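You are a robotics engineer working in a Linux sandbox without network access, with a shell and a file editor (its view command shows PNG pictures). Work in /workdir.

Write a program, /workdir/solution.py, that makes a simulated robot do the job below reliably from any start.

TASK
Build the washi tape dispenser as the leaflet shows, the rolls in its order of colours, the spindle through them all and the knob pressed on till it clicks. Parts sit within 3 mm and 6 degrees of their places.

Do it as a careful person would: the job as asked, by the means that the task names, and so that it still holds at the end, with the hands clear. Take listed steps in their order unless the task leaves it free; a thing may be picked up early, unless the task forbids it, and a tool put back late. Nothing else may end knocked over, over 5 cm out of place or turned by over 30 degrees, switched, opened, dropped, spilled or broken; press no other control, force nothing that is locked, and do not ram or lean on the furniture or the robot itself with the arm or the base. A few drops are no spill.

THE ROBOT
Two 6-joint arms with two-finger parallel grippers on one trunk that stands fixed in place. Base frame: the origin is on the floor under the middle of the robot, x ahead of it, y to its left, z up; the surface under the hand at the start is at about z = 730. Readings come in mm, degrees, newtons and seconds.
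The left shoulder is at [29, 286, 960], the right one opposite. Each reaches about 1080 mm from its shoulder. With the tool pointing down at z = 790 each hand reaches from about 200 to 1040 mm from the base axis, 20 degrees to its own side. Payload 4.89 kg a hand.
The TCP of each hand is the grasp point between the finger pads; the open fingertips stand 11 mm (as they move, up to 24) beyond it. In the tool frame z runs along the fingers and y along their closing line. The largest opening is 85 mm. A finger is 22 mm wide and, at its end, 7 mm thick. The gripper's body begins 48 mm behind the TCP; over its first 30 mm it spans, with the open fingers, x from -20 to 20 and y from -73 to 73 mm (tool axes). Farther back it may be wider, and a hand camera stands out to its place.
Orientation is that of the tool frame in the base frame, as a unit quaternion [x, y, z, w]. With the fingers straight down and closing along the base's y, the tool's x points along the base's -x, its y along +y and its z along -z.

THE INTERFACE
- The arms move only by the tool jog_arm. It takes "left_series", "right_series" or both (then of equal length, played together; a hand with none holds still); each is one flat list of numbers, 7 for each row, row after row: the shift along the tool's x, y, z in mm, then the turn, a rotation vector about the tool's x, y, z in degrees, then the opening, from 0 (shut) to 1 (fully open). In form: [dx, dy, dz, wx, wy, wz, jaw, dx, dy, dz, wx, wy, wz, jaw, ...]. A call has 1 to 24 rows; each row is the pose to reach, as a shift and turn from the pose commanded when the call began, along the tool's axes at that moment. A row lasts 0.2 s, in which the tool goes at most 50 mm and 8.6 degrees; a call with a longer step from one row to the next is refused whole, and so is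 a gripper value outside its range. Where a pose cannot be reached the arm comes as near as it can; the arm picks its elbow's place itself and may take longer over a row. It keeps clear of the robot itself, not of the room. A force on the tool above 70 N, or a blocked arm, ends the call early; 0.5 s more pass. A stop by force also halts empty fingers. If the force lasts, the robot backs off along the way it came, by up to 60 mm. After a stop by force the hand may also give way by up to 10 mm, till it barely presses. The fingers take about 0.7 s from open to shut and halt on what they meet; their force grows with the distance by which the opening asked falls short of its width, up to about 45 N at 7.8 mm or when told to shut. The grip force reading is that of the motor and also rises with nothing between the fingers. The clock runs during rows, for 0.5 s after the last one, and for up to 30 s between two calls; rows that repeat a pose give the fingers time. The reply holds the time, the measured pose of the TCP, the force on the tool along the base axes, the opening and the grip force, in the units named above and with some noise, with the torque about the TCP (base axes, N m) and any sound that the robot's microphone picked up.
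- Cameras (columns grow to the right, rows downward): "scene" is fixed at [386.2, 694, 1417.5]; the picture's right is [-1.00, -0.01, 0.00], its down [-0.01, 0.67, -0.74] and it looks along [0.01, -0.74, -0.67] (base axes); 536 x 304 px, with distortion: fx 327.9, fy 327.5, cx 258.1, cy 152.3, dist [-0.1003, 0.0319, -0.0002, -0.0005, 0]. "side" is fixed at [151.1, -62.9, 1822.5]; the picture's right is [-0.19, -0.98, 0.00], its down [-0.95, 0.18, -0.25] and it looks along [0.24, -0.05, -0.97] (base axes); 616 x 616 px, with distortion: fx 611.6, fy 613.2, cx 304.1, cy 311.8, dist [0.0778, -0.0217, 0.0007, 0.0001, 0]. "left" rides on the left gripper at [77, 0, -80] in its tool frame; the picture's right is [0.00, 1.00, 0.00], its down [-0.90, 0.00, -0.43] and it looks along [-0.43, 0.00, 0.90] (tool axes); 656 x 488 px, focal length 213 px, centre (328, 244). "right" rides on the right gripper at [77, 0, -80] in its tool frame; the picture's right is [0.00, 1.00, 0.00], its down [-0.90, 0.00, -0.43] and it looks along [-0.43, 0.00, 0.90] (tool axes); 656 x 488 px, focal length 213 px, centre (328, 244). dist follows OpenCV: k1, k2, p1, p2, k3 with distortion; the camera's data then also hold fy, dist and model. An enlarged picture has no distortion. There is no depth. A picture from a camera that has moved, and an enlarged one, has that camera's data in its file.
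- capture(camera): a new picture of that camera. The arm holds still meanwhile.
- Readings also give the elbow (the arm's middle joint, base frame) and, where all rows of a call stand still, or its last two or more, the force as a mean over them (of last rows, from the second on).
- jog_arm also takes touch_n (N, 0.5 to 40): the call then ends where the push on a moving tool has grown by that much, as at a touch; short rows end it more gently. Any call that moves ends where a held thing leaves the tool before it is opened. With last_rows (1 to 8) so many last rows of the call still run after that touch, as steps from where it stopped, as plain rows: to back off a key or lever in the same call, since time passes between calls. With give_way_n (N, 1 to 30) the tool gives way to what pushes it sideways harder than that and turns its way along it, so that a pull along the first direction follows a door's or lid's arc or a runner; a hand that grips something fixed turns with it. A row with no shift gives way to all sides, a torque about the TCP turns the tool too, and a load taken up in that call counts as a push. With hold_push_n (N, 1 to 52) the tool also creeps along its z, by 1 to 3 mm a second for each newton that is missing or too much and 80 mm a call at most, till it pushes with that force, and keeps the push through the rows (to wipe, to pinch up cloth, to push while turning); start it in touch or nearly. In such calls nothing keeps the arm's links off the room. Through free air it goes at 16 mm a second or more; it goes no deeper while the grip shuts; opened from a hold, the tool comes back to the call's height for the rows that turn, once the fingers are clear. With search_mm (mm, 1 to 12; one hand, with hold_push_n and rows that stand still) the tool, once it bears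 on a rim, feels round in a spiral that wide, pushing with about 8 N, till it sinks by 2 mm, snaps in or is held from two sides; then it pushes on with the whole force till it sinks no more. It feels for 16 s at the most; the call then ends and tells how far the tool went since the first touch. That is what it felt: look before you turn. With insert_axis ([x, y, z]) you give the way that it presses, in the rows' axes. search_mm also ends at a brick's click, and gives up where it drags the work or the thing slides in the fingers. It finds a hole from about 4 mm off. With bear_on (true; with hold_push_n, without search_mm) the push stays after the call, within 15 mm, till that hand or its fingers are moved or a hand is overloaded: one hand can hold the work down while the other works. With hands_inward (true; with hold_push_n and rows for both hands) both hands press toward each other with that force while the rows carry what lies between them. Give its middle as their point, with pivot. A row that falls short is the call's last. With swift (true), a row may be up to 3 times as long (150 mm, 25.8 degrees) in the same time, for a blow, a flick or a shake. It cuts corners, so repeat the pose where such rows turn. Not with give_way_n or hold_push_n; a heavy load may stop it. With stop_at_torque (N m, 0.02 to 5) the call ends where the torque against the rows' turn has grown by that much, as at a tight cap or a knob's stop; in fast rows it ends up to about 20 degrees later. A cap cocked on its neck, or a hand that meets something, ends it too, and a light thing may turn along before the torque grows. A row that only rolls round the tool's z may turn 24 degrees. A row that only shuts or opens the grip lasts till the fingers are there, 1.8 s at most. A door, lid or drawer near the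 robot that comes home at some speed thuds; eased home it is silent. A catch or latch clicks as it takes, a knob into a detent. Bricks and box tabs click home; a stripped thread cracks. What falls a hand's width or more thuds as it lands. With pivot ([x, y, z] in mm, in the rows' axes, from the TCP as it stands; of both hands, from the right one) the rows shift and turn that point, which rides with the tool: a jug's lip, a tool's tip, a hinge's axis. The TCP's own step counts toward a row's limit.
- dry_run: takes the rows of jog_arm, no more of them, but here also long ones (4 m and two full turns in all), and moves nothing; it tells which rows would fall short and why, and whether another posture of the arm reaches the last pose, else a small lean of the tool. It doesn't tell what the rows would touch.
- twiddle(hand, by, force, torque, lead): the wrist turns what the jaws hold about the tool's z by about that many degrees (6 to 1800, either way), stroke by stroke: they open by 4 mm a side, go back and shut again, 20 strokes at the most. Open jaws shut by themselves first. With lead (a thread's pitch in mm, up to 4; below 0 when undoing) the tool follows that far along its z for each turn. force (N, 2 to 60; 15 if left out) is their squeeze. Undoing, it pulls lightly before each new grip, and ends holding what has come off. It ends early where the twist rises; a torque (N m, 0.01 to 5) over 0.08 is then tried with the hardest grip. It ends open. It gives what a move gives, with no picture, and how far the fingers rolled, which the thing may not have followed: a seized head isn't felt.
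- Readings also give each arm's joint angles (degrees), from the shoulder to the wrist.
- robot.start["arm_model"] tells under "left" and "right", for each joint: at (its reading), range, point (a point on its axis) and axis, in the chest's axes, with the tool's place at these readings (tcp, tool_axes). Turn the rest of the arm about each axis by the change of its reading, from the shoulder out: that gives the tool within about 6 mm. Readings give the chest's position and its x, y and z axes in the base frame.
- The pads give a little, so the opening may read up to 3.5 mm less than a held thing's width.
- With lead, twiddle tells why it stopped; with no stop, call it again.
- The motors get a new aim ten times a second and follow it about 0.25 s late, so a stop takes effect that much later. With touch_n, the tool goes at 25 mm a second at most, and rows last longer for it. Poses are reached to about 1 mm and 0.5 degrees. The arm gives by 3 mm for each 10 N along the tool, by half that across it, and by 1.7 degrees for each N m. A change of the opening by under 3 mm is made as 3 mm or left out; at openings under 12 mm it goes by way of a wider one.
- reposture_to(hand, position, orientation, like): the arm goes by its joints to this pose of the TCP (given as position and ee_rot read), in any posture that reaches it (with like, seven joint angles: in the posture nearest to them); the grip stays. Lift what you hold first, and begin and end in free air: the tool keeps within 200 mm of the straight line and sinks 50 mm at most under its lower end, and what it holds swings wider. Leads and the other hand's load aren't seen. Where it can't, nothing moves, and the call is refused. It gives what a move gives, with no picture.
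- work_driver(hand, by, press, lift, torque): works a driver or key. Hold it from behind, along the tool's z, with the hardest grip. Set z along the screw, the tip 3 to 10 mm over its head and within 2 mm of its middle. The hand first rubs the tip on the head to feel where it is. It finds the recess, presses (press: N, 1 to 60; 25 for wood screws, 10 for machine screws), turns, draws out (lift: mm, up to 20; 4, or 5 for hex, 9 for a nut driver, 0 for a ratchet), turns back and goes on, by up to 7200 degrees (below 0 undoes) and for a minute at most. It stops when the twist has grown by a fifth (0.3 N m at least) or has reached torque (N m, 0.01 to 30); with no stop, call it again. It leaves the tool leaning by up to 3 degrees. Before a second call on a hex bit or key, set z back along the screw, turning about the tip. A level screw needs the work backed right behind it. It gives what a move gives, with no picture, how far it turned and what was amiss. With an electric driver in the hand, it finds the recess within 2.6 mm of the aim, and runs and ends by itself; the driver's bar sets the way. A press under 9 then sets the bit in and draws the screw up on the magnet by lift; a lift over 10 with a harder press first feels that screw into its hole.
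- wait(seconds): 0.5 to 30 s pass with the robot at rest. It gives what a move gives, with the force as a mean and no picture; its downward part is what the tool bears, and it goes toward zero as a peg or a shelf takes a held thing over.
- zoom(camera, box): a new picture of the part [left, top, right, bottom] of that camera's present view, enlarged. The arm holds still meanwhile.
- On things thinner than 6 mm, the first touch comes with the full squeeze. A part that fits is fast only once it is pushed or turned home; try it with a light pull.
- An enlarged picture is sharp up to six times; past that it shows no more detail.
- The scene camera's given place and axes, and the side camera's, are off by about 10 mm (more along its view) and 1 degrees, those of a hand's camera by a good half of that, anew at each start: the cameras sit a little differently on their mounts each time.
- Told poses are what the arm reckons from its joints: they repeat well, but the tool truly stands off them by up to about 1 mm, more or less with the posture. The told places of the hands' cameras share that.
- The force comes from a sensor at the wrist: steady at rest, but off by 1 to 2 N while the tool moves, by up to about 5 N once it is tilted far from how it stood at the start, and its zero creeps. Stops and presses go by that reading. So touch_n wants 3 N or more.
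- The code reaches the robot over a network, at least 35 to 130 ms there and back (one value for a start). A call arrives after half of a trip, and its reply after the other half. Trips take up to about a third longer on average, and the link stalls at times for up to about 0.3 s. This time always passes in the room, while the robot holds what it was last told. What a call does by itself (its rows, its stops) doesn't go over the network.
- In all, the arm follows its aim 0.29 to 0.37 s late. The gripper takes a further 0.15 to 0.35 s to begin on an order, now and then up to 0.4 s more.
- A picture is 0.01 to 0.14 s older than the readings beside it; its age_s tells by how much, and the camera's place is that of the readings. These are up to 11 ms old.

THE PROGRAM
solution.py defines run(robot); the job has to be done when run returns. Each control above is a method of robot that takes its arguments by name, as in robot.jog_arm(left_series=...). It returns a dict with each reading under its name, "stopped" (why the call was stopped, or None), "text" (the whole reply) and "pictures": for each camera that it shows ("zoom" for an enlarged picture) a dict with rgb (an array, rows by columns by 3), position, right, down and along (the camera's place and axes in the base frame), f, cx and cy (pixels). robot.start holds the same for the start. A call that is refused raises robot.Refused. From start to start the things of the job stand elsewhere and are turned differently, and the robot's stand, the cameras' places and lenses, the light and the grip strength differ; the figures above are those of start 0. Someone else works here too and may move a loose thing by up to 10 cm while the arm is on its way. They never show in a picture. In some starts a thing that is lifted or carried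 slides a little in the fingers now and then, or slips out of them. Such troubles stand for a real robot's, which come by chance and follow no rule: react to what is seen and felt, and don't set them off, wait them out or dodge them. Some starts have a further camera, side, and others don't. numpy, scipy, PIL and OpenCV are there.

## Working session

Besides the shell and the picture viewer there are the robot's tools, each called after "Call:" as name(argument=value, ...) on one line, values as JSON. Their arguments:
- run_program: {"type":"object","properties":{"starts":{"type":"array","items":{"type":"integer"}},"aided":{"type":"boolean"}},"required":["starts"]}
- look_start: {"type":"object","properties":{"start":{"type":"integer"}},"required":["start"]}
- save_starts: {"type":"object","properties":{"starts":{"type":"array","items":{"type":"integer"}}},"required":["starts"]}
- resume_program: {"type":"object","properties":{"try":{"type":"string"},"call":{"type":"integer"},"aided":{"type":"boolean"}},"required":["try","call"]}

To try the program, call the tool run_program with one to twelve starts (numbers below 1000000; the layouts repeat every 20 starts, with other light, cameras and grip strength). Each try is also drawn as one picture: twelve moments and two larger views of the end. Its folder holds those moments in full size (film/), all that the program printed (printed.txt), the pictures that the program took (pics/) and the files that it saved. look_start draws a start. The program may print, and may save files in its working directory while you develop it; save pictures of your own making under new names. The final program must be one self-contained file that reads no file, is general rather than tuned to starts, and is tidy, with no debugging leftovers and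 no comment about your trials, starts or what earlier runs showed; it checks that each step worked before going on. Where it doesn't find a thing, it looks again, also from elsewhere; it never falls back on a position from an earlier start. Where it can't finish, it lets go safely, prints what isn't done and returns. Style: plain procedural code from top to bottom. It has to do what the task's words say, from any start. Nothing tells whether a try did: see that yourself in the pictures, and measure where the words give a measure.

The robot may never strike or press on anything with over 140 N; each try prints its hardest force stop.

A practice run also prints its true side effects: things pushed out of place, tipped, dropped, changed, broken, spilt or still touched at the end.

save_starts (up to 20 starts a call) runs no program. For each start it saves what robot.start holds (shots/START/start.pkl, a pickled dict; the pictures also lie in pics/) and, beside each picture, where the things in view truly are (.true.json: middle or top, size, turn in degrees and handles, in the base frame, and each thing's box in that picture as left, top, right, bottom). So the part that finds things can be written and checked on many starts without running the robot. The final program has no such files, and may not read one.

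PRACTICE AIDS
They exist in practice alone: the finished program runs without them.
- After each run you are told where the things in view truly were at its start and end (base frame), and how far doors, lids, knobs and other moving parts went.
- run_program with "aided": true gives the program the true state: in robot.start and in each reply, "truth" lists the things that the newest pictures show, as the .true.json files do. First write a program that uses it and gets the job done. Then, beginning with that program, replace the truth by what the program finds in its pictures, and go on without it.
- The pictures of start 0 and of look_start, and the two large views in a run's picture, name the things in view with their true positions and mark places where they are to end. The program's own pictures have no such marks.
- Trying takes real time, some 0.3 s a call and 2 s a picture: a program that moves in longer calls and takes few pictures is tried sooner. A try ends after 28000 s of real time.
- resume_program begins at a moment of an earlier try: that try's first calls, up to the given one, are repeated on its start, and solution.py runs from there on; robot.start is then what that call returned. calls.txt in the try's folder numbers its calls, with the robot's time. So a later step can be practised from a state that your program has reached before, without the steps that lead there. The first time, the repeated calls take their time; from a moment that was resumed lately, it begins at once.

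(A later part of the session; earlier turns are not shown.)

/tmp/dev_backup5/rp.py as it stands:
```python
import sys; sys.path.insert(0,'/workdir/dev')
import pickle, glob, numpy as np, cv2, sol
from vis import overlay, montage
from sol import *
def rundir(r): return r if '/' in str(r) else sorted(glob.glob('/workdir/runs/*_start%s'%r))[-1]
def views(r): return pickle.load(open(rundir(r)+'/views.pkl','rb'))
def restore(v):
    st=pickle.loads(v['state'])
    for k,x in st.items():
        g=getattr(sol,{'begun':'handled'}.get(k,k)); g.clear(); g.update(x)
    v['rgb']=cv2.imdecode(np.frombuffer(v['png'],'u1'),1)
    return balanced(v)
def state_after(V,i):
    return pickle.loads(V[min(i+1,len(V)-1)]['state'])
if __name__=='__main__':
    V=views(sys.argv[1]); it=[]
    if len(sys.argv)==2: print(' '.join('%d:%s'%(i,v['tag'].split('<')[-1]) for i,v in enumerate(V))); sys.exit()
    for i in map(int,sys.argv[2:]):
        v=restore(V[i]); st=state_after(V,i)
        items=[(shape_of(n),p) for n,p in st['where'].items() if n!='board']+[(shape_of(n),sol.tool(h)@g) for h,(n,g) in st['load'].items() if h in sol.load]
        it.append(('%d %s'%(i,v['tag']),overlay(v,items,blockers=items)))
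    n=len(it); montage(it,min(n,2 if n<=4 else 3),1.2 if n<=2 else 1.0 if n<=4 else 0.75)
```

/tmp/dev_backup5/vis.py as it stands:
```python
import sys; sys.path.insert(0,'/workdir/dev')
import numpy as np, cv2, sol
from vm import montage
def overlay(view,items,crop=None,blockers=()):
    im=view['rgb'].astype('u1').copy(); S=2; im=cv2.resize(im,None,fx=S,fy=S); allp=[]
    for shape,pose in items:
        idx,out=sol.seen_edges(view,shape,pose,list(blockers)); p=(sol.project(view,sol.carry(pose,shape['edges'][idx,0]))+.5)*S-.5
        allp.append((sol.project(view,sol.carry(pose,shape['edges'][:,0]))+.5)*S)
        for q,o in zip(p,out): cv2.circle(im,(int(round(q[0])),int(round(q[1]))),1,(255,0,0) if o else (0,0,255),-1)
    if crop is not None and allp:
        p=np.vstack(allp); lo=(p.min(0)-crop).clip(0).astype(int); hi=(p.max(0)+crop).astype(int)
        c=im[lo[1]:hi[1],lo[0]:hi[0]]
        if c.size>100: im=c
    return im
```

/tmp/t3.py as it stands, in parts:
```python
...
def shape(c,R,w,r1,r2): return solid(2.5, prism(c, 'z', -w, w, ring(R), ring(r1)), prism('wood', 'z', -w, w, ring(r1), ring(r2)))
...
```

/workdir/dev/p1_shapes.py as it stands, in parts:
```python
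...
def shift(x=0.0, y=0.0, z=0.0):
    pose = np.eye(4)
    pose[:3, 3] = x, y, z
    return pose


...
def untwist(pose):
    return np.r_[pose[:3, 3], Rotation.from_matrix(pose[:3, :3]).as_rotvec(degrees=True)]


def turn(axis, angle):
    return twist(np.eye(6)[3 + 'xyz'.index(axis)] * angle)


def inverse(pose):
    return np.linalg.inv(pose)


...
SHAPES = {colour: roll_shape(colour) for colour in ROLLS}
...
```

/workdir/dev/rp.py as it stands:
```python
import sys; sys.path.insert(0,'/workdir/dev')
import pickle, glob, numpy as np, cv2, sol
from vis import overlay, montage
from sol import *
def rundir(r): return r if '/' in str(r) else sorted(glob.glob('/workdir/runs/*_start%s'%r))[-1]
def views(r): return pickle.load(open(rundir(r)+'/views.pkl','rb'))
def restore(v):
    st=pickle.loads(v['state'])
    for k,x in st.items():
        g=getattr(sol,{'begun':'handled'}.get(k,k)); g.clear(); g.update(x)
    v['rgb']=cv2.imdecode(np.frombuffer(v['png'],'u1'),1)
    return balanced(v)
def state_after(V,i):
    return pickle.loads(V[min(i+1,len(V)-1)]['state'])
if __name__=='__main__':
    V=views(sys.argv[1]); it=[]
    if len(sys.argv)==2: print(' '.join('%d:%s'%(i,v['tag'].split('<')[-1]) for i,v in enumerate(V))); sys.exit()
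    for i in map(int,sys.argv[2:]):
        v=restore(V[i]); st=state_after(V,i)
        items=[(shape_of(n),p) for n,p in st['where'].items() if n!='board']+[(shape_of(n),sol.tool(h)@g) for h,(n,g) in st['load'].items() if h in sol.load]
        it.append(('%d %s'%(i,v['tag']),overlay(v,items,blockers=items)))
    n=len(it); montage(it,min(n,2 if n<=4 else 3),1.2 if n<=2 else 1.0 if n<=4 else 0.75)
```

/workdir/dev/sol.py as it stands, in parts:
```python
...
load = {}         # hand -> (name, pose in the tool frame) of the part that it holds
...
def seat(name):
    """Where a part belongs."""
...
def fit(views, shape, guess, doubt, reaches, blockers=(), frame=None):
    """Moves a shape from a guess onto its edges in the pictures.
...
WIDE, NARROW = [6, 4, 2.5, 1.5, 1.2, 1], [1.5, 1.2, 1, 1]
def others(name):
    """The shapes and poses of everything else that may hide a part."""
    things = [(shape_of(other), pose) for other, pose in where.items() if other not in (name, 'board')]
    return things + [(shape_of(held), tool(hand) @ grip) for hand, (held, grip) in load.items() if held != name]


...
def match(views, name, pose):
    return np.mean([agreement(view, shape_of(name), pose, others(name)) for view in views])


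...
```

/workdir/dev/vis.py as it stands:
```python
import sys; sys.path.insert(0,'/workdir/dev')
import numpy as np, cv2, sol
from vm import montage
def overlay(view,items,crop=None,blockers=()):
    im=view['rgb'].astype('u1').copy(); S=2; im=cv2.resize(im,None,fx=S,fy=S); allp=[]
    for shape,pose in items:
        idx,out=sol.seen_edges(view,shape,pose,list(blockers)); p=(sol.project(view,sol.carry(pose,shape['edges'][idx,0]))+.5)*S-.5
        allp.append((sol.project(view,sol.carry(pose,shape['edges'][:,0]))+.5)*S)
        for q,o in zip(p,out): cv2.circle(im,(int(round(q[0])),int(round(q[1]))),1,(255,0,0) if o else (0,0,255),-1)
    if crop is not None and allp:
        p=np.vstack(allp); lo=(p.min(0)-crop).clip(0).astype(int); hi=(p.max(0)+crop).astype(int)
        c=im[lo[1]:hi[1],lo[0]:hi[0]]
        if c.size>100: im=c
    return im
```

```bash
cd /workdir; grep -E "bar" runs/021_start2/trace.txt | head -5; tail -14 runs/021_start10/trace.txt; grep -A22 "DROP bar" runs/021_start3/trace.txt | cut -c1-130; grep -A3 "^ *2 \|start 2\b" alltruth.txt | head -0; python3 - <<'E'
import json
for n in range(20):
    d=json.load(open('/workdir/shots/%d/pics/000_scene.true.json'%n))
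    import glob
    T={}
    for f in glob.glob('/workdir/shots/%d/pics/*.true.json'%n):
        for t in json.load(open(f))['things']: T[t['name']]=t
    print(n,[(T[k]['centre'],T[k]['yaw'],T[k]['tilt'],T[k]['foot_top_z']) for k in ('gold front bar','wooden back rail') if k in T])
E
```

```text
  survey bar 0.6 [544. 439. 736.]
  bar width 10.0
  confirm bar 0.74 [543.6 443.6 737. ] tilt 59 [-0.4  0.6 -2. ] t759 v81 c498
759 s: no hand can get at the bar
  confirm bar 0.79 [543.6 443.9 736.9] tilt 59 [-0.4  0.9 -2.1] t761 v82 c501
  confirm bar 0.90 [455.7 276.7 744.9] tilt 7 [ 0.7  1.7 -6.1] t722 v81 c493
  hover bar 0.94 [455.6 275.3 748.8] tilt 7 [ 0.6  0.3 -2.2] t725 v82 c496
  took bar left 10.0 [-0.7 -0.1 -0.   0.   0.  -0.2] tilt 7
DROP bar [453.2, 276.2, 777.2] c503
736 s: the left arm was stopped
  bar width 10.0
  held bar 0.67 [ 0.1 -0.8  0.3] [ 1.7  0.7 28. ] [-0.7  0.  21.5]
  base [ 0.   0.5  0.  -0.   0.  -0.2] 0.61
  lower bar 0 [ 0.  -0.1  2.7] [0.7 0.3 2.1]
  confirm bar 0.64 [330.9  30.5 794.7] tilt 0 [-0.1  2.5 -1.3] t751 v84 c515
  seated? bar [-0.4 -0.2  2.7] [ 0.3 -0.3  0.2]
  review {'spindle': 0.72, 'knob': 0.96, 'rail': 0.99, 'bar': 0.99}
The dispenser is built.
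end 756.2
DROP bar [333.3, -165.9, 852.6] c629
931 s: the bar slipped out of the fingers
  confirm bar 0.55 [ 331.  -115.   798.8] tilt 6 [-2.  -1.  11.8] t935 v109 c632
  seated? bar [-1.8 53.9  6.8] [ 5.6  1.6 -2.4]
  hover bar 0.42 [ 331.7 -116.6  794.9] tilt 11 [-1.3 -2.6  7.9] t942 v110 c635
950 s: the fingers did not get hold of the bar
  confirm bar 0.61 [ 331.5 -116.6  794.9] tilt 11 [-1.5 -2.6  7.9] t952 v111 c643
  seated? bar [-1.4 52.4  2.9] [10.7  4.  -0.7]
  hover bar 0.83 [ 335.1 -114.9  789.1] tilt 25 [ 2.1 -0.9  2.1] t958 v112 c646
972 s: the fingers did not get hold of the bar
  confirm bar 0.69 [ 335.7 -115.4  789.1] tilt 25 [ 2.7 -0.4  2.1] t975 v113 c655
  seated? bar [ 2.9 53.6 -2.9] [ 16.9 -18.9  -1.7]
  hover bar 0.83 [ 333.6 -114.3  785.9] tilt 18 [ 0.6  0.7 -1.1] t981 v114 c658
981 s: no hand can get at the bar
cal right 4 True [ 365.3 -170.3  738.     0.     0.     0. ] [-1.  -4.8  4.   0.  -0.5 -0.6]
cal left 4 True [ 366.  -170.1  738.     0.     0.    -0.1] [-4.3 -4.6 -0.1  0.1  0.2  0.2]
  confirm bar 0.66 [ 333.9 -114.1  786. ] tilt 18 [ 0.9  0.9 -1. ] t1034 v125 c695
  seated? bar [ 0.8 55.9 -6. ] [16.5  5.8  2. ]
1034 s: no hand can get at the bar
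  confirm bar 0.71 [ 334.  -114.4  786. ] tilt 17 [ 1.   0.6 -1. ] t1038 v126 c698
  seated? bar [ 0.9 55.6 -6. ] [16.5  5.8  2.1]
1038 s: no hand can get at the bar
  confirm bar 0.70 [ 334.  -114.3  786. ] tilt 17 [ 1.   0.7 -1. ] t1042 v127 c701
0 [([250.0, 258.0, 744.0], -117.0, 0, [738.0, 750.0]), ([505.0, 125.0, 751.0], -90.0, 0, [745.0, 757.0])]
1 [([938.0, 229.0, 751.0], 125.0, 5, [738.0, 763.0]), ([773.0, 417.0, 744.0], -98.0, 0, [738.0, 750.0])]
2 [([544.0, 443.0, 739.0], 177.0, 35, [729.0, 748.0]), ([669.0, 368.0, 748.0], -96.0, 4, [736.0, 761.0])]
3 [([343.0, 224.0, 744.0], -19.0, 0, [738.0, 750.0]), ([517.0, 161.0, 744.0], 110.0, 0, [738.0, 750.0])]
4 [([524.0, 219.0, 744.0], 95.0, 0, [738.0, 750.0]), ([577.0, 347.0, 746.0], 93.0, 4, [734.0, 759.0])]
5 [([522.0, 355.0, 744.0], 168.0, 90, [735.0, 754.0]), ([359.0, 422.0, 744.0], -5.0, 0, [738.0, 750.0])]
6 [([805.0, 275.0, 751.0], -90.0, 0, [745.0, 757.0]), ([770.0, 421.0, 744.0], 13.0, 0, [738.0, 750.0])]
7 [([603.0, 265.0, 744.0], -87.0, 0, [738.0, 750.0]), ([888.0, 360.0, 746.0], 33.0, 11, [730.0, 762.0])]
8 [([455.0, 215.0, 744.0], 164.0, 0, [738.0, 750.0]), ([505.0, 75.0, 751.0], -90.0, 0, [745.0, 757.0])]
9 [([287.0, 302.0, 744.0], 175.0, 0, [738.0, 750.0]), ([505.0, 225.0, 751.0], -90.0, 0, [745.0, 757.0])]
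10 [([455.0, 275.0, 751.0], -90.0, 0, [745.0, 757.0]), ([334.0, 417.0, 744.0], 63.0, 0, [738.0, 750.0])]
11 [([319.0, 111.0, 743.0], -68.0, 11, [730.0, 756.0]), ([530.0, 309.0, 744.0], -36.0, 0, [738.0, 750.0])]
12 [([342.0, 202.0, 744.0], -87.0, 0, [738.0, 750.0]), ([494.0, 239.0, 743.0], 108.0, 5, [730.0, 757.0])]
13 [([805.0, 175.0, 751.0], -90.0, 0, [745.0, 757.0]), ([873.0, 243.0, 750.0], 63.0, 14, [732.0, 767.0])]
14 [([555.0, 175.0, 751.0], -90.0, 0, [745.0, 757.0]), ([617.0, 279.0, 748.0], 73.0, 4, [736.0, 760.0])]
15 [([455.0, 125.0, 751.0], -90.0, 0, [745.0, 757.0]), ([505.0, 125.0, 751.0], -90.0, 0, [745.0, 757.0])]
16 [([505.0, 75.0, 751.0], -90.0, 0, [745.0, 757.0]), ([614.0, 142.0, 738.0], 88.0, 90, [730.0, 746.0])]
17 [([517.0, 231.0, 751.0], 82.0, 0, [745.0, 757.0]), ([568.0, 192.0, 749.0], 95.0, 3, [738.0, 760.0])]
18 [([523.0, 256.0, 744.0], -88.0, 0, [738.0, 750.0]), ([638.0, 163.0, 746.0], -12.0, 23, [730.0, 762.0])]
19 [([760.0, 235.0, 751.0], -80.0, 0, [745.0, 757.0]), ([805.0, 225.0, 751.0], -90.0, 0, [745.0, 757.0])]
```

```bash
cd /workdir; python3 dev/rp.py 2 81 >/dev/null; cp /tmp/a.png /tmp/b.png; python3 dev/rp.py 10 83 84; cp /tmp/a.png /tmp/c.png; python3 dev/rp.py 3 109 114;  python3 - <<'E'
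import cv2,numpy as np
a,b,c=[cv2.imread('/tmp/%s.png'%k) for k in 'abc']
W=a.shape[1]; pad=lambda x:np.pad(x,((0,0),(0,W-x.shape[1]),(0,0)))
cv2.imwrite('/tmp/a.png',cv2.resize(np.vstack([pad(b),c,a]),None,fx=0.85,fy=0.85))
E
```

```text
(no output)
```

View /tmp/a.png

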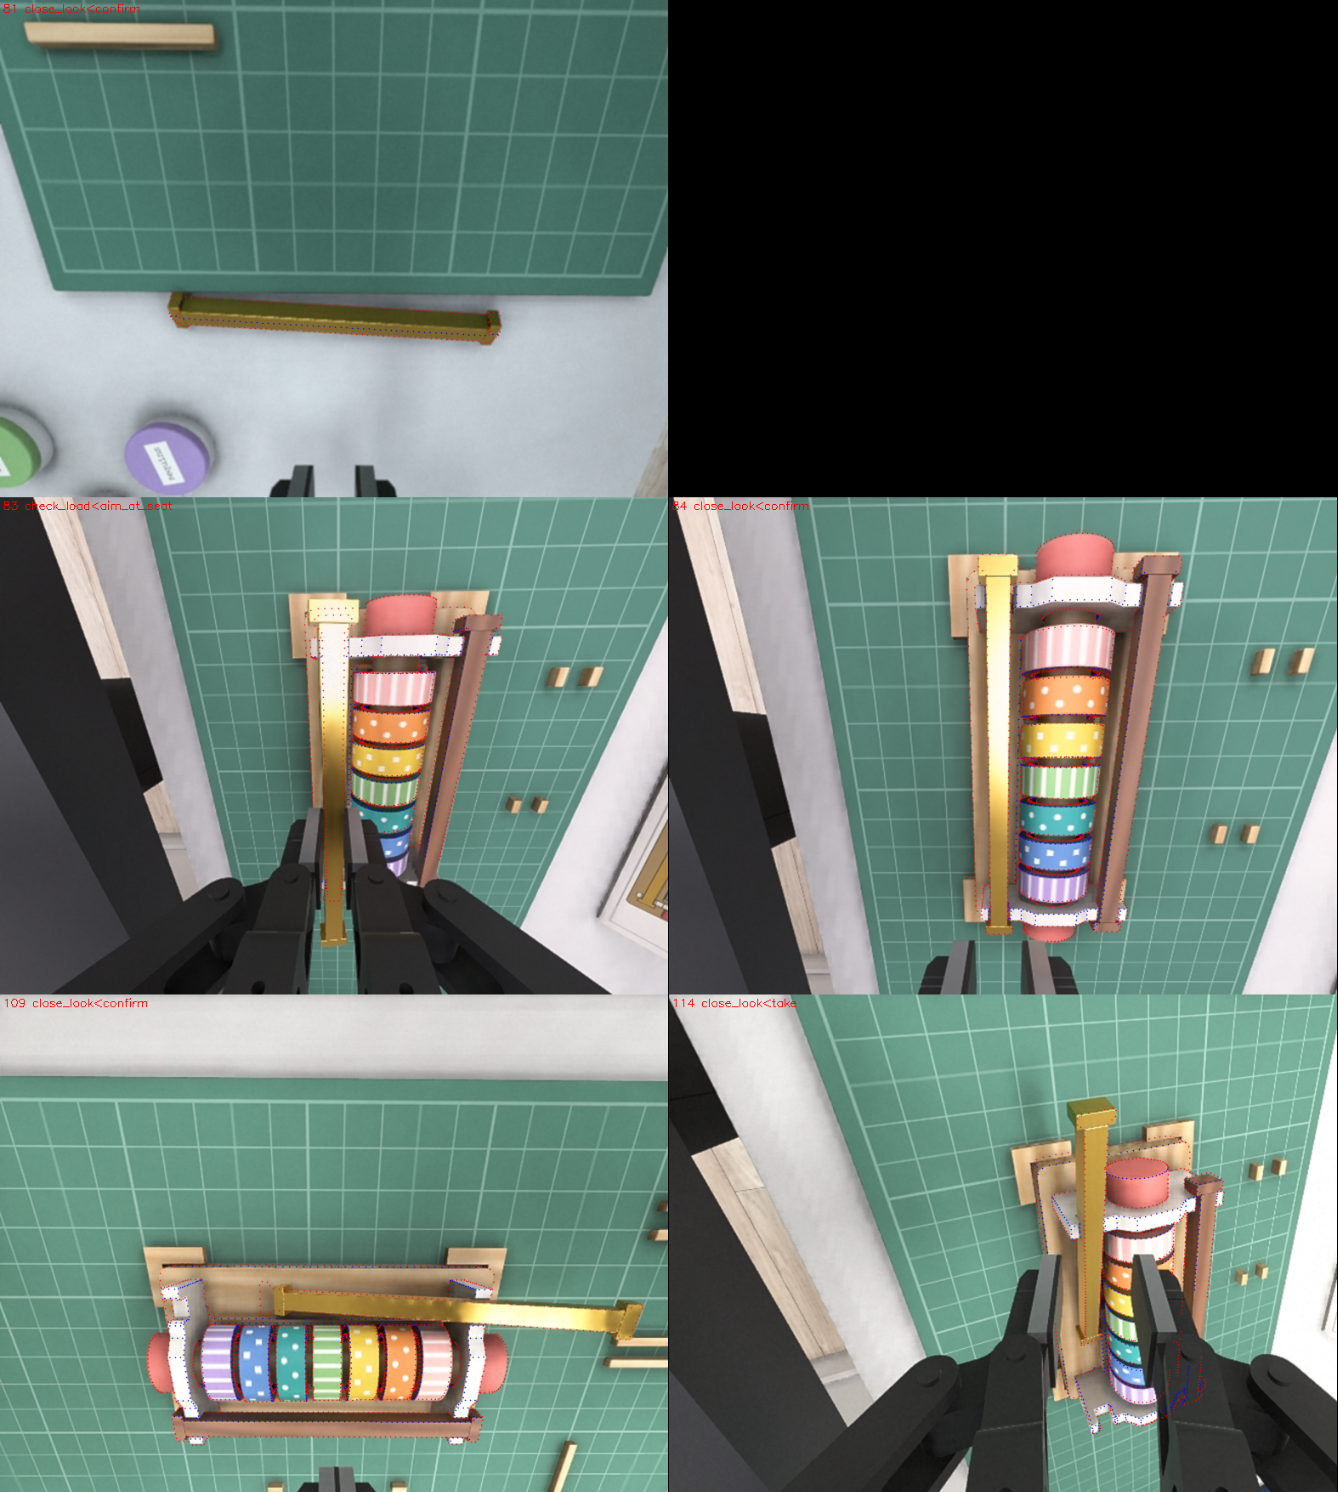

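```bash
cd /workdir; grep -h -E "lower (rail|bar)" runs/01[789]_*/trace.txt runs/02*/trace.txt | sed 's/\[/ /;s/\].*//' | awk '{printf "%s ", $6}'; echo; grep -h -E "lower (left|right) cheek 0 " runs/018_*/trace.txt runs/02*/trace.txt | sed 's/\[/ /;s/\].*//' | awk '{printf "%s ", $7}'; echo;  grep -h -E "seated\? (rail|bar)" runs/018_*/trace.txt runs/020*/trace.txt | cut -c11-60 | tr '\n' ' '; cat > /tmp/t4.py <<'E'
import sys; sys.path.insert(0,'/workdir/dev')
from rp import *
np.set_printoptions(suppress=True,precision=1)
def t(run,i,name):
    V=views(run); v=restore(V[i]); print(run,i)
    for y,z,a in ((0,0,0),(-3,4.5,3),(3,4.5,-3),(0,4.5,3),(0,4.5,-3),(0,9,0)):
        p=fit([v],SHAPES[name],seat(name)@shift(0,y,z)@turn('x',a),[1.5,1.5,1,1,1,1],WIDE[2:],others(name),np.eye(4))
        print('  ',y,z,a,'%.2f'%match([v],name,p),untwist(inverse(seat(name))@p))
t(10,84,'bar')
for r in (30,31):
    V=views(r); i=max(i for i,v in enumerate(V) if 'confirm' in v['tag']); t(r,i,'bar')
E
python3 /tmp/t4.py
```

```text
-0.4 -0.7 6.1 0.3 -0.9 -2.9 -0.9 -3.1 -0.3 -0.5 -2.1 -0.8 -1.5 8.4 -1.5 -0.4 -1.6 -1.3 -0.7 -2.5 0.6 -1. -0. -0.9 -1.5 -0.6 -2.5 -0.8 1.2 -0.4 -1.1 -3.1 -2. -1. -0.1 -1.2 -1.3 -1.1 -0. -1.1 2.7 -0.6 -0.8 -2.1 -0.9 -2.8 -1.2 -1.2 7. -2.4 -1.4 -0.8 
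8.2 8.7 8.8 9.4 -0.3 0.1 0.4 0.1 0.1 0.2 0.1 0.4 -0.1 8.2 8.3 -0.2 0.4 -0.1 0.1 0.4 9. -0.2 8.7 9.1 0.2 -0. -0.1 0. -0. 0.1 0.1 0.4 -0. -0.3 -0. 0. 0. 9.2 11.7 -0.1 0. -0. 8.5 0.1 8.3 -0.1 0.1 
rail [-0.3  0.3  0.3] [0.3 0.2 0.1] bar [ 0.5 -0.  -0.9] [-0.3 -0.  -0. ] rail [ 0.5 -0.5 -2.9] [-0.2  0.1  0.2] bar [-0.  -0.3 -0.9] [ 0.3 -0.2 -0.3] rail [ 0.4 -0.3 -1.1] [-0.6 -1.2  0.1] bar [ 0.  -0.8 -0.3] [-0.3 -0.1  0.3] rail [-0.5 -0.9 -0.5] [ 0.1 -0.1  0.2] bar [ 88.6 314.2 -48.2] [-0.1 -0.1 89.6] bar [ 64.9 218.7 -45. ] [-40.8  82.7  38.1] bar [ 54.1 331.3 -45.1] [ 66.6  62.9 -71.8] bar [ 53.5 346.1 -45.7] [ 5.4 -8.9 88.7] bar [-0.5  0.1 -2.2] [ 0.3  0.1 -0.1] rail [-0.1  0.3 -0.8] [ 0.3 -0.  -0.2] bar [-0.1  0.4 -1.5] [-0.2  0.   0.2] rail [ 0.1 -0.5 -1.1] [-0.1 -4.6  0.4] bar [ 0.5 -0.4 -0.1] [-0.  -0.1  0.2] rail [ 0.  -0.2 -0.8] [0.2 0.1 0.1] bar [ 0.3 -0.  -1.5] [-0.   0.1 -0. ] rail [-0.1 -0.8 -0.7] [-0.1  0.1 -0.2] bar [ 0.5  0.1 -1.2] [-1.3 -0.2  0.1] rail [-0.2 -0.3 -0.8] [-0.1  0.  -0.2] bar [-0.2 -0.4 -0.3] [0.1 0.2 0.1] rail [-0.5  0.4 -0.5] [0.2 0.  0. ] bar [ 0.5  0.2 -1.1] [-0.1  0.2  0.1] rail [ 0.8  0.3 -1.4] [0.7 0.1 0.1] bar [ 1.1 -0.  -1.9] [-0.5 -0.3  0.1] rail [ 2.1 -0.7 -1.6] [0.2 6.1 0.1] rail [ 1.  -0.4 -1.2] [ 0.4 -6.1 -0. ] bar [ 0.5 -0.6 -0.2] [-0.3 -0.   0. ] rail [-0.2 -1.  -1.2] [-0.1  0.1  0.1] bar [ 0.7  0.2 -1.3] [ 0.3  0.1 -0.2] 10 84
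   0 0 0 0.62 [-0.4  0.6  0.1  0.2 -0.   0.2]
   -3 4.5 3 0.64 [-0.4 -2.2  4.5  3.1 -0.   0.2]
   3 4.5 -3 0.55 [-0.5  2.9  4.5 -3.  -0.   0.1]
   0 4.5 3 0.62 [-0.4 -1.4  4.4  2.7 -0.   0.2]
   0 4.5 -3 0.55 [-0.5  0.5  4.6 -2.9 -0.   0.1]
   0 9 0 0.47 [-0.6 -0.1  9.  -0.1 -0.   0.1]
30 86
   0 0 0 0.60 [0.1 0.4 0.  0.1 0.  0. ]
   -3 4.5 3 0.52 [-0.5 -3.8  4.2  2.7 -0.   0.3]
   3 4.5 -3 0.54 [-0.5  3.1  4.4 -2.9  0.  -0.4]
   0 4.5 3 0.52 [-0.5  0.5  4.3  3.  -0.   0.4]
   0 4.5 -3 0.55 [-0.5  0.3  4.4 -2.9  0.  -0.4]
   0 9 0 0.45 [-1.1  0.2  8.9  0.1 -0.   0. ]
31 88
   0 0 0 0.60 [ 0.4 -0.3 -0.1 -0.1  0.   0.2]
   -3 4.5 3 0.52 [ 0.3 -3.1  4.4  3.   0.   0.2]
   3 4.5 -3 0.52 [ 0.2  4.   4.5 -2.8  0.   0.1]
   0 4.5 3 0.54 [ 0.3 -0.1  4.5  2.9  0.   0.2]
   0 4.5 -3 0.50 [ 0.3 -0.4  4.4 -3.1  0.   0. ]
   0 9 0 0.42 [ 0.   0.   8.9 -0.   0.   0.1]
```

```bash
cd /workdir; wc -l dev/p*.py; ls runs | tail -30
```

```text
  225 dev/p1_shapes.py
  289 dev/p2_motion.py
  109 dev/p3_camera.py
  141 dev/p4_fit.py
  127 dev/p5_board.py
  195 dev/p6_find.py
  226 dev/p7_grip.py
  312 dev/p8_build.py
 1624 total
018_start16
018_start18
018_start2
018_start4
018_start5
018_start6
019_start10
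019_start11
019_start16
019_start2
019_start4
019_start7
019_start8
019_start9
020_start29
020_start30
020_start31
020_start32
020_start34
020_start35
020_start37
020_start39
021_start1
021_start10
021_start11
021_start13
021_start2
021_start3
021_start4
021_start9
```

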